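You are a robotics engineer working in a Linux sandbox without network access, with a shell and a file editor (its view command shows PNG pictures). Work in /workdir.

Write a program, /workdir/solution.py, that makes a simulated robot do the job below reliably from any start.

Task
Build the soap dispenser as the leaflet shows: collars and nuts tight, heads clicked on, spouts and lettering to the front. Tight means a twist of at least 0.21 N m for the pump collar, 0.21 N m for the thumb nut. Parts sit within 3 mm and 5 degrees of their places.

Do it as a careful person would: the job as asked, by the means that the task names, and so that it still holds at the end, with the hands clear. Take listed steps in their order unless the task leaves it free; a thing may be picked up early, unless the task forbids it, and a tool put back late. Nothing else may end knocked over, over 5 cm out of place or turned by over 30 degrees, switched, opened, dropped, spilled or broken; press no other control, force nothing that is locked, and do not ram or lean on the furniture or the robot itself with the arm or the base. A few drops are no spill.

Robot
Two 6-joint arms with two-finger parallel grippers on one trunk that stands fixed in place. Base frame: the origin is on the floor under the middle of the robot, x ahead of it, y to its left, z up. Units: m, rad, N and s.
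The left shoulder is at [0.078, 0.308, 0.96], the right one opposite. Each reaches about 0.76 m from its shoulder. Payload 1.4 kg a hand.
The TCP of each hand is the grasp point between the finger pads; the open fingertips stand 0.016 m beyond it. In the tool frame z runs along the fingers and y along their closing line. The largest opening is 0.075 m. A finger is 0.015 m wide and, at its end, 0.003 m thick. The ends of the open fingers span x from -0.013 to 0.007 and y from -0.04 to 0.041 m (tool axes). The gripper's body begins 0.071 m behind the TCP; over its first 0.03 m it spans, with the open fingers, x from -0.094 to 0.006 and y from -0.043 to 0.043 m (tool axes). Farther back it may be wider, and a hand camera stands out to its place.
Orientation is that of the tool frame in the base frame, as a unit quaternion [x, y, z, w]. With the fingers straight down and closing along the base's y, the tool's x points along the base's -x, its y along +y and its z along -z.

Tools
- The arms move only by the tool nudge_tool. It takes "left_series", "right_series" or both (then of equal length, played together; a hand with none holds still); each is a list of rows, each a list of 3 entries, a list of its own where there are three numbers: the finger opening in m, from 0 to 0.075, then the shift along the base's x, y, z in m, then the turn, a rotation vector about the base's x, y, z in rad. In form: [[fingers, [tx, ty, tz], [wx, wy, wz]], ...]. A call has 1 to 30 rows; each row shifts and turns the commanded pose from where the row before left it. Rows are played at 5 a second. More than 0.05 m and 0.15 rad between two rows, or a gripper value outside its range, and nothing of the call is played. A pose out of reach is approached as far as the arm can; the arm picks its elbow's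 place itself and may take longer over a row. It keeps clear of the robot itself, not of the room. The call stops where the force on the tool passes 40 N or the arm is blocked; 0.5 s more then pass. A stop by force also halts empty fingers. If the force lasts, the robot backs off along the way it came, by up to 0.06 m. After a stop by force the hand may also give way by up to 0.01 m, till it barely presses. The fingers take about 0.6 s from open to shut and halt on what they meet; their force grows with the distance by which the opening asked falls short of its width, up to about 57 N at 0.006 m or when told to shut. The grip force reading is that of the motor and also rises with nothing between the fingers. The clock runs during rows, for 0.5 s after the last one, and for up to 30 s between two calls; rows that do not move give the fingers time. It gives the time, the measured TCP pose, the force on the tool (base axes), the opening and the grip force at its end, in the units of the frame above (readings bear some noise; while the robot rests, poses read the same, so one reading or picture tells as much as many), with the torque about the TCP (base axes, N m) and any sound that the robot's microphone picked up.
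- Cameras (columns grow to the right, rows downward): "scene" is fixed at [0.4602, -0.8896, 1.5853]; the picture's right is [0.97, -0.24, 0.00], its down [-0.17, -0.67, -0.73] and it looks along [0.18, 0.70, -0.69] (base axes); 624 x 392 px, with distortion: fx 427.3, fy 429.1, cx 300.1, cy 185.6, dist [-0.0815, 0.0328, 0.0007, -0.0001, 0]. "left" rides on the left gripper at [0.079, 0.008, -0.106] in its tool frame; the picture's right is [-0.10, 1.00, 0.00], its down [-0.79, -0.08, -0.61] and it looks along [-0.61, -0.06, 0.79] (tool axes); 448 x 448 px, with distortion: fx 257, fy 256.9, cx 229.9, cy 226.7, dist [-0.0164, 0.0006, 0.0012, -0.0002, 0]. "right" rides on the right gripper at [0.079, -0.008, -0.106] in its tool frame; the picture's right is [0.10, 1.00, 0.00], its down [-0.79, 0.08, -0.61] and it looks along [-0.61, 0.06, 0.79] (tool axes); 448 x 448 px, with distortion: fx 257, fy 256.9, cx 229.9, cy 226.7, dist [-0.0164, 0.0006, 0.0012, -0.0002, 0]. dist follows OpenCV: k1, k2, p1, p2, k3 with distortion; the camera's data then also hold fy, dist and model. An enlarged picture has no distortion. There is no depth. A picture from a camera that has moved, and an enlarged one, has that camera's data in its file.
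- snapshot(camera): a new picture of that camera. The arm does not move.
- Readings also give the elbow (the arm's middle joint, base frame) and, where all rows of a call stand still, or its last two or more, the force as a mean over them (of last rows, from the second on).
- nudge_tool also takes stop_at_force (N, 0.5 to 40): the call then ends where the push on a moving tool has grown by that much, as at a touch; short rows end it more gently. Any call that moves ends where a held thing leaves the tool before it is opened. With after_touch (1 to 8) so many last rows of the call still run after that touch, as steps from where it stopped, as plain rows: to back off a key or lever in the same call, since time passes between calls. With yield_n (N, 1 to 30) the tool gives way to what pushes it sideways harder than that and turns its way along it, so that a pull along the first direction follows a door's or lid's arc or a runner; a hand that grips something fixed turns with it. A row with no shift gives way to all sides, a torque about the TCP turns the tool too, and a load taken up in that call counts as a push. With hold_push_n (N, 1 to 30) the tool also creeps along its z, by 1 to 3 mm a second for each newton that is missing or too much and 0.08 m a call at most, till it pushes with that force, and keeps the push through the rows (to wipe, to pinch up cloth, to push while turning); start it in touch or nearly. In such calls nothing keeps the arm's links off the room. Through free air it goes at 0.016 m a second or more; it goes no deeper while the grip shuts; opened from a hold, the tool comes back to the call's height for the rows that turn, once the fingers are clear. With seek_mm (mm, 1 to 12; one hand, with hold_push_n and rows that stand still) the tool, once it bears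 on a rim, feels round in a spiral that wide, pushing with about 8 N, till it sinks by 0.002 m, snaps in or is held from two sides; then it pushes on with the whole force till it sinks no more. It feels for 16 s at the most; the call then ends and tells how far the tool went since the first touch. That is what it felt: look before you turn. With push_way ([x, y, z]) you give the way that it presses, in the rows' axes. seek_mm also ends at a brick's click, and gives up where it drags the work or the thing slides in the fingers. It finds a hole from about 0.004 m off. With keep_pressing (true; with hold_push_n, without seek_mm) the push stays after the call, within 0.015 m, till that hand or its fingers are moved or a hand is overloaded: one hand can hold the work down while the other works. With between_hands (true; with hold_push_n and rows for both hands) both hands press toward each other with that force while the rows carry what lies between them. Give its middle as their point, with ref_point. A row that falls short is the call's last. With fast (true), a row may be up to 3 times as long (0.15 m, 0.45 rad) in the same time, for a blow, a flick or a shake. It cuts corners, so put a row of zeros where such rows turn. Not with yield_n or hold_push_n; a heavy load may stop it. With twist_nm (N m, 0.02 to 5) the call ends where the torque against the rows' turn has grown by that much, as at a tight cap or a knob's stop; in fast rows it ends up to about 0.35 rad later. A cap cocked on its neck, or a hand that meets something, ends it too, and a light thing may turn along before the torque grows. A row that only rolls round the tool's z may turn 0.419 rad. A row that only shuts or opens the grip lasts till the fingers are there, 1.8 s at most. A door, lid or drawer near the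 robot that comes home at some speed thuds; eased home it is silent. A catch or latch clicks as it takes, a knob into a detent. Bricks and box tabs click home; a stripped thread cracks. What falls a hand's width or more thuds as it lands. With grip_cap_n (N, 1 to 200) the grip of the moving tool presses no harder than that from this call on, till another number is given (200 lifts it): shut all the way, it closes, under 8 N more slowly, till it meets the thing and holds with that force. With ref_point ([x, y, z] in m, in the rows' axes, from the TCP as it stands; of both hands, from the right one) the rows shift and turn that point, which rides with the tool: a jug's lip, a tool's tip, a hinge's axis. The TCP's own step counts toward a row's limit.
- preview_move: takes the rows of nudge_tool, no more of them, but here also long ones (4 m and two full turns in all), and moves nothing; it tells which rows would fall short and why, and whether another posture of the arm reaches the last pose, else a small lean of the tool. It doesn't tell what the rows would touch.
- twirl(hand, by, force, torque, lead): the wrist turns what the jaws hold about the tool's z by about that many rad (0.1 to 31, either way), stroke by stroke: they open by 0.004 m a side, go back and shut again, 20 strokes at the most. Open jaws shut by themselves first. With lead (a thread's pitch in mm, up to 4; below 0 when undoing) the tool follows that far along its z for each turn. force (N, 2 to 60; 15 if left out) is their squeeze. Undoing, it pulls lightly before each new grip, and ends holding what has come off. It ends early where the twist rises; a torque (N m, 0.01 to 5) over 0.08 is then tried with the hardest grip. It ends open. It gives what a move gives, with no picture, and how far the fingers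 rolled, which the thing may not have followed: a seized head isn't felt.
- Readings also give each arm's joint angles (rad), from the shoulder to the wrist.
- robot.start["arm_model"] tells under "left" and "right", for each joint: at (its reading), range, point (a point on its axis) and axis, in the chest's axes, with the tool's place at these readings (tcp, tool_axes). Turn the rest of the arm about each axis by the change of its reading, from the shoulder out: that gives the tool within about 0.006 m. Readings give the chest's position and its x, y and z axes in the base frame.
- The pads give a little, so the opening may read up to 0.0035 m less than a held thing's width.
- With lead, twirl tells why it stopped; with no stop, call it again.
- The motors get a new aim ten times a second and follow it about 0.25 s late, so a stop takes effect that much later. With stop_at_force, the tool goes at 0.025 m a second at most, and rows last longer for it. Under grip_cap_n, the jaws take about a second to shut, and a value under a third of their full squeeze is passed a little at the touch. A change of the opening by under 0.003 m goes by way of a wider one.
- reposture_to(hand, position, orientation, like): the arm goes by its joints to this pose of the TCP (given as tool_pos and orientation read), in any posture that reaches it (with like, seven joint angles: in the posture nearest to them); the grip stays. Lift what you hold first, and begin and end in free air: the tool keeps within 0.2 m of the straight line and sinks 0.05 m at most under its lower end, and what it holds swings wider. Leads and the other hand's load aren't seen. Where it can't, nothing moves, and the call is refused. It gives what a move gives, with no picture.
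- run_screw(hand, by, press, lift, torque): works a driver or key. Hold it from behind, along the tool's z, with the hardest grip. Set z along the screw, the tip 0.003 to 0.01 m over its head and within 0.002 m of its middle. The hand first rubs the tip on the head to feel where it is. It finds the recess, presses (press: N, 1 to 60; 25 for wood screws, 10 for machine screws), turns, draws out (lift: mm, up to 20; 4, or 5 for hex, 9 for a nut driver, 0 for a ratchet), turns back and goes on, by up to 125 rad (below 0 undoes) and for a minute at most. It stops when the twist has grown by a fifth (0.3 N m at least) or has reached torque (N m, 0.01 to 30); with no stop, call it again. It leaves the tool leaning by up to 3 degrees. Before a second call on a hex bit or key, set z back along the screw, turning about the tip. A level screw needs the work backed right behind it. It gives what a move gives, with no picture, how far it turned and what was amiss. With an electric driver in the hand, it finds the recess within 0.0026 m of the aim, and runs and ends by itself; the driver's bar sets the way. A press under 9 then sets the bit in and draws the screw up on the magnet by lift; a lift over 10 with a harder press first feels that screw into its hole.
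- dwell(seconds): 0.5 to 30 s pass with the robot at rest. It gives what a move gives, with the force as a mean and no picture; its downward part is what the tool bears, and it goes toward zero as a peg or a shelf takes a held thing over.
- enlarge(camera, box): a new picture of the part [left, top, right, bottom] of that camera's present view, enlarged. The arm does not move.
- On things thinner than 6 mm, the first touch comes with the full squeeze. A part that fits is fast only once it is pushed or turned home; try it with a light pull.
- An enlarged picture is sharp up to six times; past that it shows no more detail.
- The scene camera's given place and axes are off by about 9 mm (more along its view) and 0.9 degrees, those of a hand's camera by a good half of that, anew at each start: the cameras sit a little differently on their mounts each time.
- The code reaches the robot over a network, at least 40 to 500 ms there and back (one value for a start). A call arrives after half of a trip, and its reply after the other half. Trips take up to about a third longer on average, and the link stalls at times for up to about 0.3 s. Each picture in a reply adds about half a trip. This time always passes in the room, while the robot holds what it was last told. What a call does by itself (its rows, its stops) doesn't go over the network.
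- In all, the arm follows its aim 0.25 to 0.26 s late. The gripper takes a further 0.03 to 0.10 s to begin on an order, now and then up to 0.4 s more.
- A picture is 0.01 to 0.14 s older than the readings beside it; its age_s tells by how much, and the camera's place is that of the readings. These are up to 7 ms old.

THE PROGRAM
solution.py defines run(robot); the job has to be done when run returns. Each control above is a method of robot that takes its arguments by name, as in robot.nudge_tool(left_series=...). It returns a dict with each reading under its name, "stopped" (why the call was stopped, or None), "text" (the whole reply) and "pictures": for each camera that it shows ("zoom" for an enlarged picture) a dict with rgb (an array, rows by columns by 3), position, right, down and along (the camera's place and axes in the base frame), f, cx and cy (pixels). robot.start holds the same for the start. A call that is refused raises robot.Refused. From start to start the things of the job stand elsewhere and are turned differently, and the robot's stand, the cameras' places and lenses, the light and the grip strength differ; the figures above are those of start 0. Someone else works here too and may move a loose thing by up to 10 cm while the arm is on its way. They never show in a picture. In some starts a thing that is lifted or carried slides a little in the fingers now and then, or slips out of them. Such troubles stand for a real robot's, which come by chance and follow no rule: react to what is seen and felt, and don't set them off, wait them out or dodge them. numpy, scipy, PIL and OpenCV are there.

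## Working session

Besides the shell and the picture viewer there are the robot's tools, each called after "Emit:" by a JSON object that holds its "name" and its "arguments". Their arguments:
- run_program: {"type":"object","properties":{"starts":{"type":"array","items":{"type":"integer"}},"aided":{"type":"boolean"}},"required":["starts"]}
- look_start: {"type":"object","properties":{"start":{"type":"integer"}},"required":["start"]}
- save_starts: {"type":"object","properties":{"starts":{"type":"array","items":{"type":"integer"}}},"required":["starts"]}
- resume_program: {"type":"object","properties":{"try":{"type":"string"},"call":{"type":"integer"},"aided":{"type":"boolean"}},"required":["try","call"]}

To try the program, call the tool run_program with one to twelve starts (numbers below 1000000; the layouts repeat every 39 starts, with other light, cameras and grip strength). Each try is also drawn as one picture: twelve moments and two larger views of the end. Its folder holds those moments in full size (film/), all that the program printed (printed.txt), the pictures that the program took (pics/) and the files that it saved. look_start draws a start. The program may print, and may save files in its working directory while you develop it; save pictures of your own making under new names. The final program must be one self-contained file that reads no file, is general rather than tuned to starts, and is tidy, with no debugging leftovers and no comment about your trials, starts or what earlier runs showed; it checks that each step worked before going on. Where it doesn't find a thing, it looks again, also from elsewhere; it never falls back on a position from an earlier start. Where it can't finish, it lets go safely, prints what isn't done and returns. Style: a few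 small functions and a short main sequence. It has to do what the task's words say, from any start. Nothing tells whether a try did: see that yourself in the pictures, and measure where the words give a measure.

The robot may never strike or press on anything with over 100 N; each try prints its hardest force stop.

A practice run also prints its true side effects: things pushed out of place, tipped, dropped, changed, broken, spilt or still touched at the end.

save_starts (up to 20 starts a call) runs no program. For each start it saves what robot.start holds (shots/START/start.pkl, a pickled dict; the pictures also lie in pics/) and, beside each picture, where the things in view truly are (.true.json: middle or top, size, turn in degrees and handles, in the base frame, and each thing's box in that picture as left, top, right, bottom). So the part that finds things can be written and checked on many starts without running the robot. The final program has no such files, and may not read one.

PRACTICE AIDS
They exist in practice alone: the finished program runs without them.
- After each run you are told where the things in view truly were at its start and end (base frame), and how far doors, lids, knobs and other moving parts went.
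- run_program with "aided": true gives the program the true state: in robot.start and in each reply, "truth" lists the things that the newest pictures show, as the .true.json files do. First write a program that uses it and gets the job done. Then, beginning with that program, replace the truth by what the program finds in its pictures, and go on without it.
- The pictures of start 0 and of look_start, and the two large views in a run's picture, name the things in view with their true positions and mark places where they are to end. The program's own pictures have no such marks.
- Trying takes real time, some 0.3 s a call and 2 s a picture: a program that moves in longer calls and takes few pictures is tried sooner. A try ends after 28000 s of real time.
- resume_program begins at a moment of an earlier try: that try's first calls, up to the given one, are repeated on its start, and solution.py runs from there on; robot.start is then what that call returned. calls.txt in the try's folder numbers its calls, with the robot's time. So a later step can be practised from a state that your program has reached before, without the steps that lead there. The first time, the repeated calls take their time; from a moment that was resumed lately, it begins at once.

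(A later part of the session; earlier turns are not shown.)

View /workdir/dev/v.png

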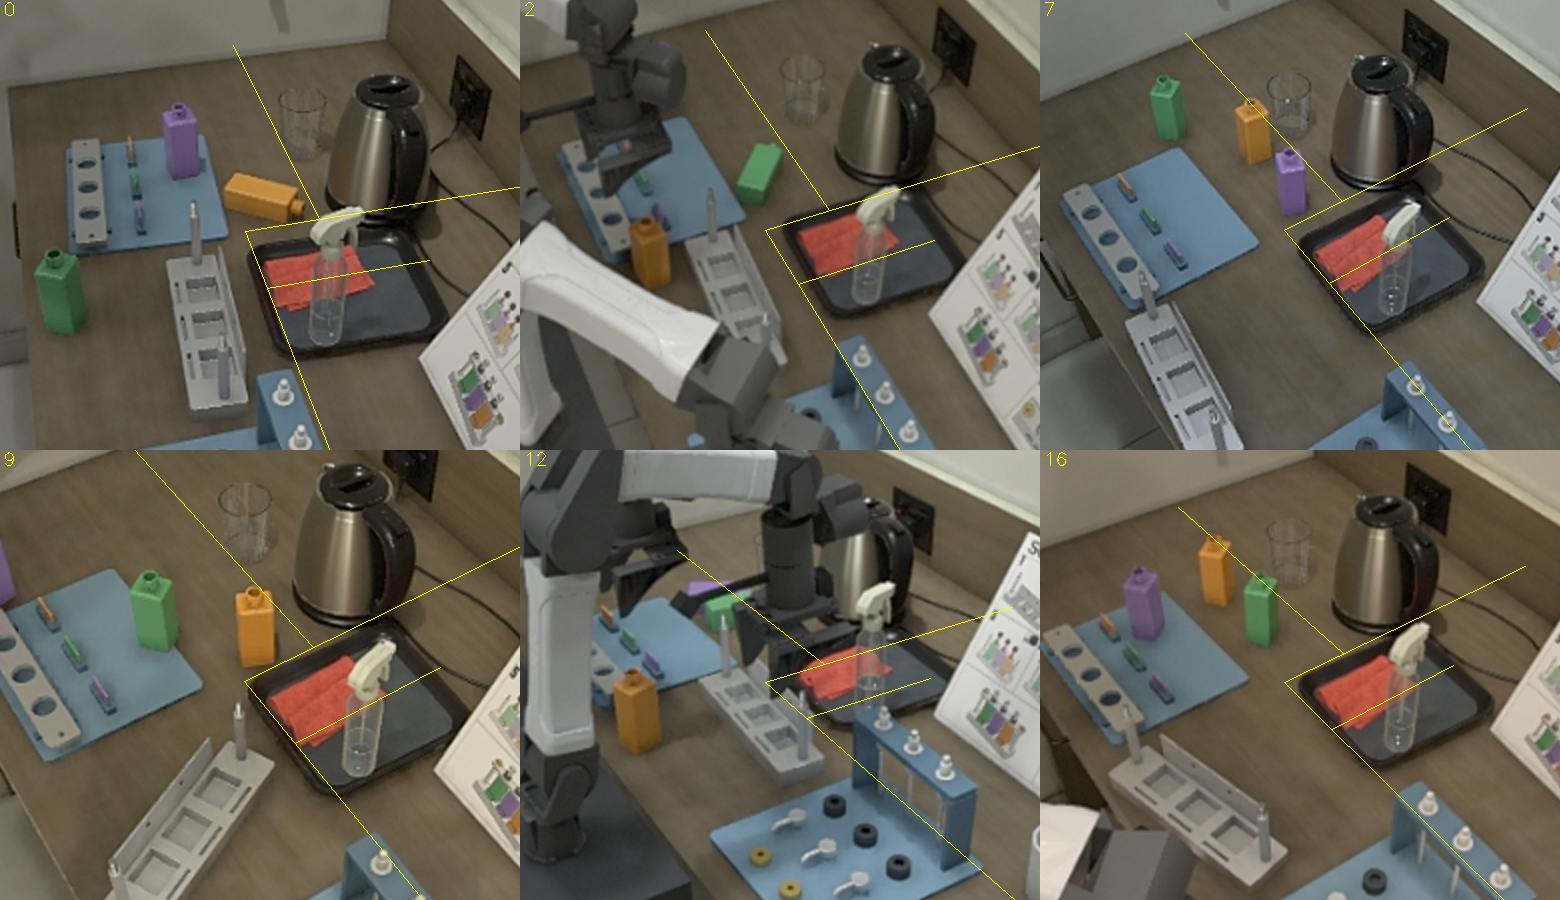

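```bash
cd /workdir && wc -l src/* && cat src/a_geom.py src/b_shape.py
```

```text
   170 src/a_geom.py
   261 src/b_shape.py
   280 src/c_see.py
   313 src/d_arm.py
   176 src/e_cell.py
   250 src/f_move.py
    97 src/g_plan.py
   227 src/h_hand.py
    92 src/i_screw.py
   162 src/j_clear.py
   109 src/z_main.py
  2137 total
"""Builds the soap dispenser with two soft, loosely calibrated arms.

The hand cameras fit edge models of the parts.  One Kalman filter turns these fits into the places of
all things and the errors of the arms, so each part is steered home by what is seen next to it.
Every part has its origin under its middle, z up and its front towards -x.
"""
import collections
import contextlib
import copy
import functools
import itertools

import cv2
import numpy as np
from scipy.spatial import ConvexHull
from scipy.spatial.transform import Rotation

MM = 1e-3
DEG = np.pi / 180
X, Y, Z = range(3)
UP = np.array([0., 0., 1.])
TABLE, MAT = .75, .008
WALL = 1.03     # to the left of the pump rack


class Trouble(Exception):
    """A step did not work out."""


class Lost(Trouble):
    """A thing is not where it was believed to be."""

    def __init__(self, thing):
        super().__init__(f'lost sight of the {thing.name}')
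        self.thing = thing


# ---------------------------------------------------------------- geometry

def shift(*p):
    T = np.eye(4)
    T[:3, 3] = p[0] if len(p) == 1 else p
    return T


def turn(axis, angle):
    T = np.eye(4)
    i, j = (axis + 1) % 3, (axis + 2) % 3
    T[i, i] = T[j, j] = np.cos(angle)
    T[j, i] = np.sin(angle)
    T[i, j] = -T[j, i]
    return T


def inv(T):
    out = np.eye(4)
    out[:3, :3] = T[:3, :3].T
    out[:3, 3] = -T[:3, 3] @ T[:3, :3]
    return out


def apply(T, points):
    return np.asarray(points) @ T[:3, :3].T + T[:3, 3]


def unit(v):
    return v / (np.linalg.norm(v, axis=-1, keepdims=True) + 1e-12)


def exp6(d):
    T = shift(d[:3])
    T[:3, :3] = Rotation.from_rotvec(d[3:]).as_matrix()
    return T


def log6(T):
    return np.r_[T[:3, 3], Rotation.from_matrix(T[:3, :3]).as_rotvec()]


def adjoint(T):
    R, (x, y, z) = T[:3, :3], T[:3, 3]
    return np.block([[R, np.array([[0, -z, y], [z, 0, -x], [-y, x, 0]]) @ R], [0 * R, R]])


def gap(A, B):
    """The shift of the origin and the turn that take pose A to pose B, in the outer axes."""
    return np.r_[B[:3, 3] - A[:3, 3], Rotation.from_matrix(B[:3, :3] @ A[:3, :3].T).as_rotvec()]


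def nudged(T, d):
    """The pose that lies the gap d from T."""
    out = exp6(d) @ T
    out[:3, 3] = T[:3, 3] + d[:3]
    return out


def between(A, B, share):
    return nudged(A, share * gap(A, B))


def heading(T):
    return np.arctan2(T[1, 0], T[0, 0])


def wrap(angle):
    return (angle + np.pi) % (2 * np.pi) - np.pi


def doubt(level, height=0., tilt=0., yaw=0.):
    """Standard deviations of a pose, given in mm and degrees."""
    return np.array([level * MM, level * MM, height * MM, tilt * DEG, tilt * DEG, yaw * DEG]) + 1e-5


def hand_at(point, yaw, pitch):
    """A tool pose: fingers down, then swung forward by pitch, with forward lying along yaw."""
    return shift(point) @ turn(Z, yaw) @ turn(Y, np.pi - pitch)


# ---------------------------------------------------------------- arm kinematics

SHOULDER, UPPER, FORE, RISE, WRIST, CRANK, FINGER = .02, .264, .245, .06, .074, .044, .1663
AXES = Z, Y, Y, Y, X, Z
LINKS = np.eye(4), shift(SHOULDER, 0, 0), shift(0, 0, UPPER), shift(FORE, 0, RISE), shift(0, 0, -WRIST), np.eye(4)
FLANGE = shift(-CRANK, 0, -FINGER) @ turn(Y, np.pi)
MASSES = np.array([0, 1.3, 1, .45, .35, .75])
CENTROIDS = np.array([[0, 0, 0, 1], [0, 0, .13, 1], [.125, 0, .05, 1], [0, 0, -.05, 1], [0, 0, -.01, 1], [0, 0, -.08, 1]])
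STRAIGHT = -np.arctan2(FORE, RISE)
LOWEST = np.array([-2.5, -.7, STRAIGHT + .15, -3.07, -1.5, -2.02])
HIGHEST = np.array([2.5, 2.02, 1.45, -.07, 1.5, 2.02])


def joint_frames(base, q):
    """The frames of the six joints, followed by that of the tool."""
    frames = [shift(base)]
    for link, axis, angle in zip(LINKS, AXES, q):
        frames.append(frames[-1] @ link @ turn(axis, angle))
    return np.array(frames[1:] + [frames[-1] @ FLANGE])


def joint_twists(frames, about):
    """How each joint (column) moves the point about and turns the tool."""
    axes = frames[range(6), :3, AXES]
    return np.c_[np.cross(axes, about - frames[:6, :3, 3]), axes].T


def gravity_torques(frames):
    lift = [joint_twists(frames, (frame @ centroid)[:3])[Z] for frame, centroid in zip(frames, CENTROIDS)]
    return -9.8 * MASSES @ np.tril(lift)


def within_limits(q):
    """The nearest joint angles in range; bending a too straight elbow only draws the hand in."""
    return np.clip(q + max(LOWEST[2] - q[2], 0) * np.array([0, -.5, 1, -.5, 0, 0]), LOWEST, HIGHEST)


def solve_joints(base, T):
    """Elbow-up joint angles for one or many tool poses; a pose out of reach gets a straight elbow."""
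    x, y, z = np.moveaxis((T @ [-CRANK, 0, -FINGER, 1])[..., :3] - base, -1, 0)
    swing = np.arctan2(y, x)
    c, s = np.cos(swing)[..., None], np.sin(swing)[..., None]
    R = T[..., :3, :3] * [-1, 1, -1]
    ahead, aside = c * R[..., 0, :] + s * R[..., 1, :], c * R[..., 1, :] - s * R[..., 0, :]
    lean = np.arctan2(ahead[..., 2], R[..., 2, 2])
    r, h = np.hypot(x, y) - SHOULDER + WRIST * np.sin(lean), z + WRIST * np.cos(lean)
    fore = np.hypot(FORE, RISE)
    bend = np.arccos(np.clip((r * r + h * h - UPPER ** 2 - fore ** 2) / (2 * UPPER * fore), -1, 1))
    upper = np.arctan2(r, h) - np.arctan2(fore * np.sin(bend), UPPER + fore * np.cos(bend))
    elbow = bend + STRAIGHT
    return np.stack([swing, upper, elbow, lean - upper - elbow, -np.arcsin(np.clip(aside[..., 2], -1, 1)),
                     np.arctan2(aside[..., 0], aside[..., 1])], -1)


# ---------------------------------------------------------------- models of things (given in mm)

def circle(radius, z, x=0., y=0., count=40):
    t = np.linspace(0, 2 * np.pi, count, endpoint=False)
    return np.c_[x + radius * np.cos(t), y + radius * np.sin(t), np.full(count, z)]


def oblong(xs, ys, z, radius=0.):
    corners = np.array([[xs[1], ys[1]], [xs[0], ys[1]], [xs[0], ys[0]], [xs[1], ys[0]]])
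    centres = corners - radius * np.array([[1, 1], [-1, 1], [-1, -1], [1, -1]])
    t = (np.arange(4)[:, None] + np.linspace(0, 1, 5 if radius else 1)) * np.pi / 2
    flat = (centres[:, None] + radius * np.stack([np.cos(t), np.sin(t)], 2)).reshape(-1, 2)
    return np.c_[flat, np.full(len(flat), z)]


def about(middle, half):
    return middle - half, middle + half


class Shape:
    """Convex solids, whose outlines show as edges, and creases drawn on them."""

    def __init__(self, colour=None, turns=1):
        self.colour, self.turns = colour, [turn(Z, 2 * np.pi * k / turns) for k in range(turns)]
        self.points, self.creases, self.solids = np.zeros((0, 3)), np.zeros((0, 2), int), []
        self.blocks, self.cloud, self.core = np.zeros((0, 7)), np.zeros((0, 3)), np.zeros((0, 3))
        self.rests, self.grips = [np.eye(4)], []

    def add(self, points):
        self.points = np.r_[self.points, np.asarray(points) * MM]
        return np.arange(len(self.points) - len(points), len(self.points))

    def crease(self, points, closed=True):
        ids = self.add(points)
        self.creases = np.r_[self.creases, np.c_[ids, np.roll(ids, -1)][:len(ids) if closed else -1]]
        return self

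    def solid(self, *parts, rounding=0., outlined=True):
        """Adds the hull of these points, a rounded block around it, and points all over and well inside it."""
        ids = self.add(np.concatenate(parts))
        planes = np.unique(ConvexHull(self.points[ids]).equations.round(6), axis=0)
        self.solids.append((ids, planes, outlined))
        low, high = self.points[ids].min(0), self.points[ids].max(0)
        self.blocks = np.r_[self.blocks, [[*(low + high) / 2, *(high - low) / 2, rounding * MM]]]
        grid = np.array(list(itertools.product(*(np.linspace(a, b, min(int((b - a) / .014) + 3, 21))
                                                 for a, b in zip(low, high)))))
        grid = grid[(grid @ planes[:, :3].T + planes[:, 3]).max(1) < 2 * MM]
        self.cloud = np.r_[self.cloud, grid]
        some = np.random.default_rng(0).choice(grid, int(2.5 * len(grid) ** .45))
        self.core = np.r_[self.core, some + np.clip((low + high) / 2 - some, -.005, .005) * .6]
        return self

    def box(self, xs, ys, zs, radius=0.):
        low, high = (oblong(xs, ys, z, radius) for z in zs)
        if not radius:
            for edge in zip(low, high):
                self.crease(edge, closed=False)
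        return self.solid(low, high, rounding=radius).crease(high).crease(low)

    def lathe(self, *profile, x=0., y=0., rims=()):
        """A convex turned solid through (radius, z) points; rims lists the points that show as creases."""
        for i in rims:
            self.crease(circle(*profile[i], x, y))
        return self.solid(*(circle(*point, x, y) for point in profile), rounding=max(profile)[0])

    def pipe(self, start, end, radius):
        ring = circle(radius, 0, count=16)
        ring = ring[:, :1] * [0, 1, 0] + ring[:, 1:2] * np.cross(unit(np.subtract(end, start)), [0, 1, 0])
        return self.solid(start + ring, end + ring)

    def middle(self):
        return (self.points.min(0) + self.points.max(0)) / 2

    def resting(self, *leans):
        """Sets the ways to rest on a floor, each as a turn about the thing's own z and a tilt, in degrees."""
        self.rests = []
        for spin, tilt in leans:
            T = turn(Y, tilt * DEG) @ turn(Z, spin * DEG) @ shift(-self.middle())
            self.rests.append(shift(0, 0, -apply(T, self.points)[:, Z].min()) @ T)
        return self

    def held(self, point, width, yaws, pitches, cost=0., play=1.):
        """Adds grips that pinch the thing about this point; play widens the miss that they allow."""
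        for yaw, pitch in itertools.product(yaws, pitches):
            tool = hand_at(np.array(point) * MM, yaw * DEG, pitch * DEG) @ shift(-PINCH)
            balls = hand_balls(width * MM + .006)
            if (self.distance(apply(tool, balls[:, :3])) > balls[:, 3]).all():
                self.grips.append(Grip(tool, width * MM, cost, play))
        return self

    def distance(self, points):
        centres, halves, rounding = self.blocks[:, :3], self.blocks[:, 3:6], self.blocks[:, 6]
        outside = lambda a, b: np.hypot(np.maximum(a, 0), np.maximum(b, 0)) + np.minimum(np.maximum(a, b), 0)
        x, y, z = np.moveaxis(abs(points[..., None, :] - centres) - halves, -1, 0)
        return outside(outside(x + rounding, y + rounding) - rounding, z).min(-1)

    def hides(self, points, eye, grow):
        """Which of these points cannot be seen from the eye when the solids are grown."""
        hidden, rays = np.zeros(len(points), bool), unit(points - eye)
        middles, radii = self.blocks[:, :3] - eye, np.linalg.norm(self.blocks[:, 3:6], axis=1) + .003
        grazed = (middles ** 2).sum(1) - (rays @ middles.T) ** 2 < radii ** 2
        for k in np.flatnonzero(grazed.any(0)):
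            near, planes = grazed[:, k], self.solids[k][1]
            at_point = points[near] @ planes[:, :3].T + planes[:, 3] - grow
            at_eye = planes[:, :3] @ eye + planes[:, 3] - grow
            crossing = at_point / (at_point - at_eye + 1e-12)
            enters = np.where(at_point > 0, np.where(at_eye > 0, 2, crossing), 0).max(1)
            leaves = np.where((at_eye > 0) & (at_point <= 0), crossing, 1).min(1)
            hidden[near] |= enters < leaves
        return hidden


# ---------------------------------------------------------------- the hand

Grip = collections.namedtuple('Grip', 'tool width cost play', defaults=(0., 1.))
WIDEST = .075
PINCH = np.array([-1, 0, 9]) * MM     # the spot on the pads that meets a part
FINGER_EDGE = np.array([(-59.7, 2.9, -47), (-17.2, .1, .1), (-4.2, 0, 14.2), (6, .1, 14.9), (6.4, 2.8, 16),
                        (6.6, 7.8, -12.6), (6.6, 15.8, -31.9)])
FINGER_BALLS = np.array([(5, 14.5, 1.5), (-3, 13, 1.5), (4.5, 6, 2), (-9, 6, 2), (4, -3, 2.5), (-6, -3, 2.5),
                         (-17, -3, 2), (3, -13, 4), (-11, -13, 4), (-26, -13, 3), (0, -30, 6), (-18, -30, 6),
                         (-40, -30, 5), (-52, -40, 7), *((x, -54, 10) for x in (-3, -24, -45, -65)), (-82, -60, 10)])
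BODY_BALLS = np.array([(x, y, -93, 23) for x in (-72, -44, -16) for y in (-21, 21)] + [
    (x, y, -78, 10) for x, ys in ((-87, range(-36, 37, 12)), (-66, (-36, 36)), (-44, (-36, 36))) for y in ys] + [
    (-44, 0, -130, 36), (-44, 0, -170, 40), (20, 0, -125, 12), (55, 0, -120, 12), (86, 0, -114, 24)])


@functools.lru_cache(None)
def hand_shape(opening):
    """The hand as its camera sees it, at an opening in mm."""
    shape = Shape()
    tip = [(-4.2, 0, 14.2), (6.4, 0, 16), (6.4, 2.8, 16), (-17.2, 0, 0)]
    neck = [(6.6, 0, -12.6), (6.6, 7.8, -12.6), (-28.6, 0, -12.6)]
    root = [(6.6, 0, -56), (6.6, 27, -56), (-68, 2, -56), (-68, 20, -56)]
    for side in 1, -1:
        edge, *rings = ((np.array(ring) + [0, opening / 2, 0]) * [1, side, 1] for ring in (FINGER_EDGE, tip, neck, root))
        shape.crease(edge, closed=False).solid(*rings[:2], outlined=False).solid(*rings[1:], outlined=False)
    return shape.solid(*(oblong((-94, 10), (-70, 70), z) for z in (-60, -75)), outlined=False)


@functools.lru_cache(None)
def limb_shapes(margin):
    """Boxes around the forearm and around the hand's body, grown by a margin in mm."""
    def boxes(*spans):
        shape = Shape()
        for span in spans:
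            shape.box(*(np.array(span) + [-margin, margin]))
        return shape
    return (boxes([(-40, 285), (-45, 45), (-40, 100)]),
            boxes([(-95, 10), (-46, 46), (-115, margin / 2 - 71)], [(-85, 0), (-42, 42), (-270, -115)],
                  [(0, 112), (-30, 30), (-145, -90)]))


def hand_balls(opening):
    """Spheres (x, y, z, radius) that fill the hand."""
    x, z, radius = FINGER_BALLS.T * MM
    return np.concatenate([np.c_[x, side * (opening / 2 + radius), z, radius] for side in (1, -1)] + [BODY_BALLS * MM])


# ---------------------------------------------------------------- the kit

AROUND, SQUARE, STEEP = range(0, 360, 15), range(0, 360, 90), (8, 15, 22, 30, 38, 46)
ROWS = {'green': 68, 'purple': 0, 'orange': -68}
POSTS = 124, -124


def bracket_shape():
    shape = Shape('grey').box((-43, 28), (-138, 138), (0, 26), 5).box((28, 30.9), (-100, 100), (0, 74.3))
    for y in ROWS.values():
        shape.crease(oblong(about(0, 21.7), about(y, 24.8), 26)).crease(oblong(about(-34, 2.65), about(y, 22.9), 26))
    for y in POSTS:
        shape.lathe((7, 26), (7, 113.8), y=y, rims=[1]).lathe((3.8, 113.8), (3.8, 135.3), (3.1, 136), y=y)
        shape.crease(circle(3.5, 28, 59.7, np.sign(y) * 34, 16)[:, ::-1])
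    for y in POSTS:
        shape.held((0, y, 62), 14, range(0, 360, 20), (25, 38, 50, 62), play=1.5)
    return shape


def plate_shape(colour):
    shape = Shape(colour).box((-1.95, 1.95), (-21.9, 21.9), (0, 29.9)).resting((0, 90), (180, 90))
    return shape.held((0, 0, 24), 44, (0,), STEEP).held((0, 0, 24), 4, (90, 270), STEEP, .7)


def refill_shape(colour):
    rings = [oblong(about(0, 16.1 + 5 * np.sin(t)), about(0, 19.1 + 5 * np.sin(t)), z, 5 * np.sin(t) + .01)
             for t in np.linspace(0, np.pi / 2, 4) for z in (5 - 5 * np.cos(t), 104 + 5 * np.cos(t))]
    shape = Shape(colour, 2).solid(*rings, rounding=5).lathe((11.4, 109), (11.4, 123), (10.9, 124))
    shape.crease(circle(8.5, 124)).resting((0, 0), (0, 90), (90, 90))
    for z, cost in (88, 0), (62, .2), (30, .8):
        shape.held((0, 0, z), 48, (0, 180), range(-180, 180, 12), cost, 2)
        shape.held((0, 0, z), 42, (90, 270), range(-180, 180, 12), cost, 2)
    return shape.held((0, 0, 119), 23, AROUND, (20, 35, 50, 62), 1)


def insert_shape():
    shape = Shape('grey', 24).lathe((2.55, 0), (2.55, 73)).lathe((2.55, 73), (7.5, 83), (7.5, 113))
    shape.lathe((11.6, 113), (11.6, 115), rims=[1]).lathe((6.45, 115), (6.45, 129.8), (5.5, 130.8))
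    shape.lathe((3.95, 130.8), (3.95, 138.2), (3.2, 139)).resting((0, 85.4))
    return shape.held((0, 0, 126.5), 13, AROUND, (22, 30, 38, 46, 54))


def collar_shape():
    shape = Shape('black', 24).lathe((15.5, 0), (15.5, 14.2), (14.5, 17), rims=[2]).crease(circle(7.15, 17))
    return shape.held((0, 0, 11), 31, AROUND, STEEP)


def with_bar(shape, z):
    shape.box((-23, 23), (-138, 138), (z, z + 8), 6)
    for radius, ys in (17.1, ROWS.values()), (4.55, POSTS):
        for y in ys:
            shape.crease(circle(radius, z + 8, y=y))
    return shape


def bar_shape():
    return with_bar(Shape('grey', 2), 0).held((0, 0, 6), 46, (90, 270), STEEP)


def nut_shape():
    shape = Shape('gold', 24).lathe((13.9, 4.1), (13.9, 13.3), (13, 14.2), rims=[2]).crease(circle(4.3, 14.2))
    shape.lathe((7.2, 0), (7.2, 4.1))
    return shape.held((0, 0, 10.5), 28, AROUND, STEEP)


def head_shape():
    shape = Shape('grey').lathe((12, 9.6), (12, 19.1), (11, 20.2), rims=[1, 2]).lathe((6.4, 0), (6.4, 9.6))
    shape.pipe((-11, 0, 15.8), (-30, 0, 15.8), 3.8).pipe((-30, 0, 15.8), (-36, 0, 11), 3.8)
    return shape.held((0, 0, 15), 24, range(-60, 61, 15), STEEP)


def left_mat_shape(stocked=False):
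    shape = Shape('blue').box((-35, 204), (-142.4, 142.4), (-8, 0), 10)
    blue = shape.core[shape.core[:, X] > .04]
    for y in 100, -100:
        shape.box((-29.8, 29.8), about(y, 5), (0, 8))
    for y in 90, 0, -90:
        shape.box(about(75, 7.7), about(y, 27.7), (0, 10.5), 2)
        if stocked:
            shape.box(about(75, 1.95), about(y, 21.9), (0, 29.9))
    if stocked:
        with_bar(shape, 8)
    shape.core = blue
    return shape


def right_mat_shape():
    shape = Shape('blue').box((-230, 29.7), (-120, 120), (-7.3, 0), 10).box((-20, 20), (-100, 100), (106.8, 116.2), 4)
    for y in 96.2, -96.2:
        shape.box((-19.3, 19.3), about(y, 3.8), (0, 106.8))
    return shape


def room_shape():
    """The table, its cluttered back and the wall, as they lie around the right mat."""
    shape, wall = Shape(), WALL / MM
    for xs, ys, zs in (((-280, 600), (-900, wall), (-200, -8)), ((55, 600), (-900, 460), (-8, 230)),
                       ((172, 600), (460, wall), (-8, 230)), ((-900, 600), (wall, wall + 70), (-200, 700))):
        shape.box(xs, ys, zs)
    return shape
```

```bash
cd /workdir && cat src/d_arm.py src/e_cell.py
```

```text
# ---------------------------------------------------------------- what is believed about poses

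class Belief:
    """A Kalman filter over the errors of all its members: arms, cameras and things."""

    def __init__(self):
        self.cov, self.members = np.zeros((0, 0)), []

    def join(self, member, size):
        member.belief, member.slot = self, slice(len(self.cov), len(self.cov) + size)
        self.cov = np.pad(self.cov, (0, size))
        self.members.append(member)

    def fade(self, slot, keep, spread):
        """Scales down what is known of some errors and adds fresh doubt to them."""
        keep = keep * np.ones(len(spread))
        self.cov[slot] *= keep[:, None]
        self.cov[:, slot] *= keep
        self.cov[slot, slot] += np.diag(np.square(spread))

    def relation(self, viewer, thing):
        """The pose of a thing in the viewer's frame, and how it changes with the errors."""
        pose = thing.pose()
        return inv(viewer.pose()) @ pose, adjoint(inv(pose)) @ (thing.twists() - viewer.twists())

    def expect(self, viewer, thing):
        pose, J = self.relation(viewer, thing)
        return pose, J @ self.cov @ J.T

    def learn(self, viewer, thing, seen, weight, pull=0):
        total = np.zeros(len(self.cov))
        for _ in range(3):
            pose, J = self.relation(viewer, thing)
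            gain = self.cov @ J.T @ np.linalg.inv(np.eye(6) + weight @ J @ self.cov @ J.T)
            step = gain @ (weight @ (log6(inv(pose) @ seen) + J @ total) + pull) - total
            total += step
            for member in self.members:
                member.correct(step[member.slot])
        self.cov -= gain @ weight @ J @ self.cov
        self.cov = (self.cov + self.cov.T) / 2


class Thing:
    """Something with a pose in the frame of its parent: the room (None), an arm or another thing."""

    def __init__(self, belief, name, shape=None):
        self.name, self.shape, self.parent, self.local = name, shape, None, None
        belief.join(self, 6)

    def put(self, parent, local, spread, pivot=None):
        self.parent, self.local = parent, local
        self.belief.fade(self.slot, 0, 0 * spread)
        self.loosen(spread, pivot)

    def loosen(self, spread, pivot=None):
        """Adds doubt, in the parent's axes and about the thing's origin or a pivot."""
        lever = adjoint(np.eye(4) if pivot is None else shift(pivot - self.local[:3, 3]))
        self.belief.cov[self.slot, self.slot] += lever * spread ** 2 @ lever.T

    def forget(self):
        self.parent, self.local = None, None

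    def placed(self):
        return self.local is not None and (not isinstance(self.parent, Thing) or self.parent.placed())

    def outer(self):
        return self.parent.pose() if self.parent else np.eye(4)

    def pose(self):
        return self.outer() @ self.local

    def twists(self):
        J = self.parent.twists() if self.parent else np.zeros((6, len(self.belief.cov)))
        J[:, self.slot] = adjoint(self.outer() @ shift(self.local[:3, 3]))
        return J

    def correct(self, step):
        if self.local is not None:
            self.local = nudged(self.local, step)


# ---------------------------------------------------------------- one arm

FRICTION = np.array([[7.5, 3, 4.5, 12.5, 14, 13.5], [0, 2.5, 2.5, 7, 0, 0]]) * 1e-3     # rad, and rad per N m of load
STIFFNESS = np.array([80, 80, 80, 10, 10, 10])           # N m per rad
# A joint's error is an offset, a sag under gravity, a backlash and a drift that changes as the arm moves.
ERRORS = np.array([[0] * 6, [0, 1, 3, 7, 7, 0], [-3, -1, 0, 0, -2, -3], [0] * 6]) * 1e-3
ERROR_SPREAD = np.array([[35] * 6, [0, 1, 2, 5, 5, 0], [1.5, 1, 1, 1, 2, 2], [1.5, 1.5, 2, 4, 4, 4]]) * 1e-3


class Arm:
    def __init__(self, robot, belief, name):
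        self.robot, self.name, self.side = robot, name, 1 if name == 'left' else -1
        self.base, self.lens = np.array([.06, .3 * self.side, .96]), robot.start['pictures'][name]
        gripper_grey = self.lens['rgb'][370:440, 160:300].mean((0, 1))
        self.balance = gripper_grey.mean() / gripper_grey
        belief.join(self, ERRORS.size)
        belief.fade(self.slot, 0, ERROR_SPREAD.ravel())
        self.errors, self.way, self.sag, self.held, self.snapped = ERRORS.copy(), np.zeros(6), np.zeros(6), None, False
        self.opening, self.command, self.wall = WIDEST, self.tool_reading(robot.start), np.inf
        self.q = solve_joints(self.base, self.command)
        self.read(robot.start)
        self.mount = inv(self.command) @ camera_pose(self.lens)
        self.camera = Thing(belief, 'camera')
        self.camera.put(self, self.mount, doubt(4.5, 4.5, .4, .4))

    def tool_reading(self, reply):
        T = shift(reply[self.name + '_tool_pos'])
        T[:3, :3] = Rotation.from_quat(reply[self.name + '_orientation']).as_matrix()
        return T

    def read(self, reply):
        self.width, self.squeeze = reply[self.name + '_gripper_width'], reply[self.name + '_gripper_force']
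        self.twist, self.angles = reply[self.name + '_ft_torque'][Z], list(reply[self.name + '_joint angles'])
        self.snapped |= 'snap' in reply['text']
        self.arrive(solve_joints(self.base, self.tool_reading(reply)))

    def arrive(self, q, jolt=0.):
        keep = np.exp(-np.linalg.norm(q - self.q) / .6 - jolt)
        self.q = q
        self.errors[-1] *= keep
        self.belief.fade(slice(self.slot.stop - 6, self.slot.stop), keep, ERROR_SPREAD[-1] * np.sqrt(1 - keep ** 2))

    def causes(self, q):
        return np.array([np.ones(6), gravity_torques(joint_frames(self.base, q)), self.way, np.ones(6)])

    def error(self, q):
        return (self.errors * self.causes(q)).sum(0)

    def dead_band(self, q):
        """How far friction lets each joint trail its command."""
        return FRICTION[0] + FRICTION[1] * abs(gravity_torques(joint_frames(self.base, q)))

    def joints(self):
        return self.q + self.error(self.q)

    def frames(self):
        return joint_frames(self.base, self.joints())

    def pose(self):
        return self.frames()[-1]

    def bodies(self, margin=0):
        frames, shapes = self.frames(), (*limb_shapes(margin), hand_shape(round(self.width / MM)))
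        return list(zip(shapes, frames[[2, 6, 6]]))

    def twists(self):
        J = np.zeros((6, len(self.belief.cov)))
        J[:, self.slot] = np.tile(joint_twists(self.frames(), np.zeros(3)), 4) * self.causes(self.q).ravel()
        return J

    def correct(self, step):
        self.errors += step.reshape(-1, 6)

    def wall_room(self, q):
        """How far the wrist's motors stay from the wall at one or many sets of joint angles."""
        swing, upper, fore, lean = q[..., 0], q[..., 1], q[..., 1:3].sum(-1), q[..., 1:4].sum(-1)
        reach = SHOULDER + UPPER * np.sin(upper) + FORE * np.cos(fore) + RISE * np.sin(fore)
        sticking_out = np.maximum(reach * np.sin(swing) + .095, (reach - WRIST * np.sin(lean)) * np.sin(swing) + .08)
        return self.wall - self.base[Y] - sticking_out

    def slack(self, T):
        """How far the joints stay from their limits, and from the wall, in one or many tool poses."""
        q = solve_joints(self.base, T)
        read = q - self.errors[0]
        return np.min([np.minimum(read - LOWEST, HIGHEST - read).min(-1), q[..., 2] - LOWEST[2], 3 * self.wall_room(q)], 0)

    def send(self, commands, **options):
        """Plays commanded joint angles, one a row."""
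        rows, limit = [], np.array([.049, .148]) * (3 if options.get('fast') else 1)
        for q in commands:
            target = joint_frames(self.base, within_limits(q))[-1]
            step = gap(self.command, target)
            count = int((np.linalg.norm(step.reshape(2, 3), axis=1) / limit).max()) + 1
            rows += [[self.opening, *(step / count).reshape(2, 3).tolist()]] * count
            self.command = target
        for first in range(0, len(rows), 30):
            reply = self.robot.nudge_tool(**{self.name + '_series': rows[first:first + 30]}, **options)
            self.read(reply)
            if reply['stopped']:
                self.command = self.tool_reading(reply)
                raise Trouble(f'the {self.name} arm was {reply["stopped"]}')
        return reply

    def settle(self):
        """Commands the very pose that the arm is in, which also makes the command known again after a stop."""
        T = joint_frames(self.base, self.q + self.sag)[-1]
        try:
            reply = self.robot.reposture_to(hand=self.name, position=T[:3, 3].tolist(), like=self.angles,
                                            orientation=Rotation.from_matrix(T[:3, :3]).as_quat().tolist())
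        except self.robot.Refused:
            self.send([self.q + self.sag] * 2)
        else:
            self.read(reply)
            self.command = self.tool_reading(reply) if reply['stopped'] else T

    def follow(self, path, pace=1., hold=2, lead=0, **options):
        """Moves along true joint angles, leading each joint by its dead band; tells which way each went last."""
        path = np.array([self.q] + [q - self.error(q) for q in path])
        tools = [joint_frames(self.base, q)[-1] for q in path]
        steps = np.linalg.norm(np.reshape(list(map(gap, tools, tools[1:])), (-1, 2, 3)), axis=2)
        along = np.r_[0, np.cumsum((steps / [.04, .125]).max(1) / pace + 1e-6)]
        count = int(along[-1] + 1.6 * min(along[-1], 1)) + 1
        speed = np.minimum(np.minimum(.55 * np.arange(1, count + 1), .15 * np.arange(count, 0, -1) ** 1.6), 1)
        marks = np.cumsum(speed) / speed.sum() * along[-1]
        commands, anchor, way = [], self.q, np.zeros(6)
        for q in np.transpose([np.interp(marks, along, joint) for joint in path.T]):
            moves = abs(q - anchor) > .003
            way, anchor = np.where(moves, np.sign(q - anchor), way), np.where(moves, q, anchor)
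            commands.append(q + self.sag + lead + self.dead_band(q) * way - self.errors[2] * (way - self.way) * abs(way))
        self.way = np.where(way, way, self.way)
        self.send(commands + commands[-1:] * hold, **options)
        return way

    def sweep(self, poses, **options):
        """Moves through tool poses in free air, by the joints."""
        corners = [self.joints(), *solve_joints(self.base, np.array(poses))]
        way = self.follow([q for a, b in zip(corners, corners[1:]) for q in np.linspace(a, b, 7)[1:]], **options)
        lag = solve_joints(self.base, self.command) - self.q - self.dead_band(self.q) * way
        self.sag = np.clip(self.sag + .3 * np.clip(lag - self.sag, -.02, .02) * abs(way), -.02, .02)

    def slide(self, *poses, pace=.4, **options):
        """Moves through tool poses along straight lines."""
        corners = [self.pose(), *poses]
        line = [between(a, b, share) for a, b in zip(corners, poses) for share in (.25, .5, .75, 1)]
        self.follow(solve_joints(self.base, np.array(line)), pace, **options)

    def miss(self, target, tip, above):
        """How far the tool's point tip is off a target and how the joints change that.

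        With a height above the target, the miss is that of the spot where sinking would bring it down.
        """
        frames = self.frames()
        now = frames[-1] @ shift(tip)
        miss, J = gap(now, target @ shift(tip)), joint_twists(frames, now[:3, 3])
        shear = np.eye(6) - np.outer(J[:, 1] / J[Z, 1] * [1, 1, 0, 1, 1, 1] * bool(above), np.eye(6)[Z])
        return shear @ miss + above * np.eye(6)[Z], shear @ J

    def trim(self, target, tip, allowed, above=0, tries=6):
        """Taps the sticky joints until the miss is as small as allowed; tells whether it already was."""
        urge, asked, before = np.zeros(6), np.zeros(6), self.q
        for count in range(tries):
            miss, J = self.miss(target, tip, above)
            if (abs(miss) < allowed).all():
                return count == 0
            step = least_effort(J / allowed[:, None], miss / allowed)
            moved = (self.q - before) * np.sign(asked)
            stuck, wild = (step * asked > 0) & (moved < .4 * abs(asked)), moved > 1.4 * abs(asked) + .003
            urge = np.clip(np.select([stuck, wild], [urge + .35, urge - .5], np.minimum(urge, 0)), -.6, 1)
            tap = np.sign(step) * self.dead_band(self.q) * (1.25 + urge) + np.clip(1.4 * step, -.02, .02)
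            asked, before = step, self.q
            self.send(self.q + self.sag + step + np.outer([1, 0, 0], tap * (step != 0)))
            self.way = np.clip(self.way + (self.q - before) * (step != 0) / .0025, -1, 1)
        return False

    def pushing(self, force):
        """How far the commanded joint angles must lead for the fingers to push with a force."""
        frames = self.frames()
        return force @ joint_twists(frames, apply(frames[-1], PINCH))[:3] / STIFFNESS

    def sink(self, depth, force):
        """Lowers the hand by its shoulder alone; tells whether it got so deep without pressing harder than force."""
        height, push = lambda: apply(self.pose(), PINCH)[Z], -2
        floor, self.way[1] = height() - depth, 1
        while height() > floor and push <= force:
            before, lead = height(), self.sag + self.pushing(-max(push, 0) * UP)
            lead[1] += self.dead_band(self.q)[1] + .014 + .004 * min(push, 0)
            self.send([self.q + lead] * 2)
            push = push + max(1, push / 3) if before - height() < .7 * MM else min(push, max(push - 1, -2))
        return height() <= floor

    def press(self, force):
        lead = self.sag + self.pushing(-force * UP)
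        lead[1] += self.dead_band(self.q)[1]
        self.send([self.q + lead] * 2)

    def relax(self, opening):
        """Stops bearing on what the fingers hold, then opens them."""
        self.send([self.q + self.sag] * 2)
        self.grip(opening)

    def grip(self, opening, force=200):
        self.opening = float(np.clip(opening, 0, WIDEST))
        self.send([solve_joints(self.base, self.command)], grip_cap_n=force)

    def photograph(self, points=None, margin=.01):
        """An enlarged view of these points of the room, or the whole view."""
        size = len(self.lens['rgb']) - 1
        middle, half = np.full(2, size / 2), size / 2
        if points is not None:
            seen = apply(inv(self.camera.pose()), points)
            depth = np.maximum(seen[:, 2:], .04)
            pixels = np.clip(seen[:, :2] / depth * self.lens['f'] + [self.lens['cx'], self.lens['cy']], 0, size)
            half = np.clip(np.ptp(pixels, axis=0).max() / 2 + margin * self.lens['f'] / depth.mean(), 38, half)
            middle = np.clip((pixels.min(0) + pixels.max(0)) / 2, half, size - half)
        picture = self.robot.enlarge(camera=self.name, box=np.r_[middle - half, middle + half].tolist())['pictures']['zoom']
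        self.arrive(solve_joints(self.base, camera_pose(picture) @ inv(self.mount)), .03)
        return View(picture, self.balance)


def least_effort(J, miss):
    """Joint steps that remove a scaled miss, sparing the big joints and leaving alone all that it can."""
    ease = np.array([1.5, 1.5, 1, 6, 6, 6]) * 1e-3 * max(1, abs(miss).max() / 2)
    solve = lambda free: ease * free * np.linalg.solve(
        (J * ease * free).T @ (J * ease * free) + .1 * np.eye(6), (J * ease * free).T @ miss)
    free = np.ones(6)
    for joint in 2, 0, 1, 5, 3, 4:
        trial = free * (np.arange(6) != joint)
        if abs(miss - J @ solve(trial)).max() < .7:
            free = trial
    return solve(free)


# ---------------------------------------------------------------- the work place and how it is looked at

NESTED, ADRIFT = doubt(1.5, .4, 2, 2), doubt(60, .4, .3, 8)


def apparent_radius(view, arm, shape):
    """About how many pixels a shape on the table reaches from its middle."""
    return view.focus / (arm.camera.pose()[Z, 3] - TABLE) * np.linalg.norm(np.ptp(shape.points, axis=0)) / 2.4


class Seat(collections.namedtuple('Seat', 'parent local entry clear mouth rest lead')):
    """Where a part belongs.

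    Above that place it meets the tight fit at entry, is free of all at clear and meets its thread, whose pitch is
    lead, at rest; mouth is the height of the tight fit's rim.
    """

    def pose(self):
        return self.parent.pose() @ self.local

    def height(self, thing):
        return (inv(self.pose()) @ thing.pose())[Z, 3]

    def holds(self, thing):
        return thing.parent is self.parent and self.height(thing) < .0025 + (self.entry if self.lead else 0)


def seats(cell):
    """Every part with its seat, in the leaflet's order."""
    def on(parent, x, y, z, entry, clear=0, mouth=0, rest=0, lead=0):
        sizes = np.array([entry, clear or entry, mouth or entry, rest, lead]) * MM
        return Seat(parent, shift(x * MM, y * MM, z * MM), *sizes)

    bracket, rows = cell.bracket, sorted(ROWS.values())
    return {**{plate: on(bracket, -34, y, 15, 11) for plate, y in zip(cell.plates[::-1], rows)},
            **{refill: on(bracket, 0, y, 5, 21) for refill, y in zip(cell.refills[::-1], rows)},
            **{insert: on(refill, 0, 0, 11.5, 35.5, 112.5, 112.5) for insert, refill in zip(cell.inserts, cell.refills)},
            **{collar: on(refill, 0, 0, 112.5, 14, 38, rest=8.5, lead=3) for collar, refill in zip(cell.collars, cell.refills)},
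            cell.bar: on(bracket, 0, 0, 113.8, 22.2, 41),
            **{nut: on(bracket, 0, y, 121.8, 14.2, rest=9, lead=1.25) for nut, y in zip(cell.nuts, POSTS)},
            **{head: on(insert, 0, 0, 130.8, 8.2) for head, insert in zip(cell.heads, cell.inserts)}}


class Cell:
    """The arms, the things, and what the cameras tell about them."""

    def __init__(self, robot):
        self.belief = belief = Belief()
        self.left, self.right = self.arms = [Arm(robot, belief, name) for name in ('left', 'right')]
        self.mats = [Thing(belief, 'left mat', left_mat_shape(True)), Thing(belief, 'right mat', right_mat_shape())]
        self.room, self.trunk = room_shape(), Shape().box((-100, 165), (-450, 450), (740, 900), 20)
        self.keep_out = Shape().lathe((240, 0), (240, 165))     # where a bracket that is lost may stand
        self.bracket = Thing(belief, 'bracket', bracket_shape())
        self.plates = [Thing(belief, colour + ' plate', plate_shape(colour)) for colour in ROWS]
        self.refills = [Thing(belief, colour + ' refill', refill_shape(colour)) for colour in ROWS]
        self.inserts, self.collars, self.heads, self.nuts = (
            [Thing(belief, f'{name} {k + 1}', shape()) for k in range(count)] for name, shape, count in (
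                ('insert', insert_shape, 3), ('collar', collar_shape, 3), ('head', head_shape, 3),
                ('nut', nut_shape, 2)))
        self.bar = Thing(belief, 'lock bar', bar_shape())
        self.things = [member for member in belief.members if getattr(member, 'shape', None)]
        self.seats, self.missing, self.dice = seats(self), {}, np.random.default_rng(0)

    def other(self, arm):
        return self.arms[arm is self.left]

    def known(self, *but):
        return [thing for thing in self.things if thing.placed() and thing not in but]

    def floor(self, points):
        """Index of the mat under each point, or -1 for the table."""
        index = np.full(len(points), -1)
        for k, mat in enumerate(self.mats):
            if mat.local is not None:
                block = mat.shape.blocks[0]
                index[(abs(apply(inv(mat.pose()), points) - block[:3]) < block[3:6])[:, :2].all(1)] = k
        return index

    def hang_screens(self, view, arm, thing):
        to_camera = inv(arm.camera.pose())
        view.screens = [(other.shape, to_camera @ other.pose(), 0 if other is thing.parent else .6 * MM)
                        for other in self.known(thing)]
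        view.screens += [(shape, to_camera @ pose, 4 * MM) for shape, pose in self.other(arm).bodies()]
        view.screens += [(arm.bodies()[-1][0], to_camera @ arm.pose(), 1.5 * MM)]

    def measure(self, view, arm, thing, least=GOOD_FIT):
        """Fits a thing near where it is believed to be, and learns from the fit if it is good."""
        self.hang_screens(view, arm, thing)
        fit = best_fit(view, thing.shape, *self.belief.expect(arm.camera, thing))
        good = fit is not None and fit.surprise < 45 and (fit.score > .38 or fit.count >= 25 and fit.merit() > least)
        if good:
            self.belief.learn(arm.camera, thing, fit.pose, fit.weight, fit.pull)
        return good

    def look(self, arm, *things, at=None, margin=.012, least=GOOD_FIT):
        """Measures things in one picture that frames them, or the points at; tells which were seen."""
        points = np.concatenate([apply(thing.pose(), thing.shape.points) for thing in things]) if at is None else at
        view = arm.photograph(points, margin)
        return [self.measure(view, arm, thing, least) for thing in things]

    def measure_fingers(self, arm):
        """Learns from the fingers' outline how the camera sits on the hand."""
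        view = arm.photograph(apply(arm.pose(), np.zeros((1, 3))), arm.width / 2 + .024)
        fit = best_fit(view, hand_shape(round(arm.width / MM)), *self.belief.expect(arm.camera, arm), 5)
        good = fit is not None and fit.merit() > .25
        if good:
            self.belief.learn(arm.camera, arm, fit.pose, fit.weight, fit.pull)
        return good

    def resting_poses(self, view, arm, thing, region, spacing, yaws):
        """Batches of poses, turned alike, in which a thing could rest on pixels of its colour."""
        shape, camera = thing.shape, arm.camera.pose()
        mask = cv2.dilate(view.mask(shape.colour).astype(np.uint8), np.ones((5, 5))) | view.blind
        pixels = np.mgrid[:view.size[0]:spacing, :view.size[1]:spacing].reshape(2, -1).T
        rays = view.rays(pixels[view.sample(mask, pixels) > 0]) @ camera[:3, :3].T
        rays = rays[rays[:, Z] < -.1]
        bulk = shape.blocks[shape.blocks[:, 3:6].prod(1).argmax(), :3]
        for rest in shape.rests:
            on = lambda level: camera[:3, 3] + rays * ((level + apply(rest, bulk)[Z] - camera[Z, 3]) / rays[:, Z])[:, None]
            places = on(TABLE + MAT * ((self.floor(on(TABLE + MAT / 2)) >= 0) | (thing in self.mats)))
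            places = places[region(places)]
            for yaw in yaws(rest) if len(places) else ():
                poses = np.tile(turn(Z, yaw) @ rest, (len(places), 1, 1))
                poses[:, :3, 3] = places - poses[0, :3, :3] @ bulk
                yield poses

    def likely_poses(self, view, arm, thing, region, sector, spacing):
        shape, to_camera = thing.shape, inv(arm.camera.pose())
        step = np.clip(1.5 * spacing / apparent_radius(view, arm, shape), 3 * DEG, 15 * DEG)

        def yaws(rest):
            half = min(sector, np.pi / len(shape.turns)) if rest[Z, Z] ** 2 > .99 else np.pi
            return np.arange(-int(half / step), int(half / step) + 1) * step

        batches, blurred = list(self.resting_poses(view, arm, thing, region, spacing, yaws)), view.blurred(spacing / 2)
        if not batches:
            return []
        poses = np.concatenate(batches)
        scores = np.concatenate([sightings(blurred, shape, to_camera, batch, spacing) for batch in batches])
        best = np.argsort(-scores)[:min(3000, (scores > scores.max() / 3).sum())]
        marks = np.c_[poses[best, :3, 3], poses[best, 2, :3] * .03, poses[best, :2, 2] * .03, poses[best, :2, 0] * .03 / len(shape.turns)]
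        return [poses[best[k]] for k in peaks(scores[best], marks, .018, 6)]

    def discover(self, view, arm, thing, region, sector=np.pi, nests=()):
        """Searches a view for a thing that sits in one of its nests, or rests in a region, turned within a sector."""
        thing.forget()
        self.hang_screens(view, arm, thing)
        view.blind = view.shadow(*view.screens[-4:])
        spacing = int(np.clip(apparent_radius(view, arm, thing.shape) / 16, 3, 11))
        for options in lambda: nests, lambda: [(None, T) for T in self.likely_poses(view, arm, thing, region, sector, spacing)]:
            tried = [(*self.try_pose(view, arm, thing, *option, spacing), option) for option in options()]
            merit, fit, (parent, local) = max(tried, key=lambda entry: entry[0], default=(0, None, (None, None)))
            if merit > GOOD_FIND:
                thing.put(parent, local, NESTED if parent else ADRIFT)
                return fit
        thing.forget()

    def try_pose(self, view, arm, thing, parent, local, spacing):
        thing.put(parent, local, NESTED if parent else ADRIFT)
        if self.crowded(thing):
            return 0, None
        self.hang_screens(view, arm, thing)
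        shape, (expected, cov) = thing.shape, self.belief.expect(arm.camera, thing)
        fit = best_fit(view, shape, expected, cov if parent else pinned(view, shape, expected, cov, spacing), 2)
        if not fit or fit.count < 20:
            return 0, None
        spill = 0 if parent else coloured_share(view, shape.colour, view.pixels(apply(fit.pose, halo(view, shape, fit.pose))))[0]
        return fit.merit() * fit.tint * (1 - spill / 2) ** 2, fit

    def crowded(self, thing):
        """Whether a thing, as it is believed to lie, would be deep inside another."""
        core = apply(thing.pose(), thing.shape.core)
        return any((other.shape.distance(apply(inv(other.pose()), core)) < 0).mean() > .3
                   for other in self.known(thing, *self.mats))
```

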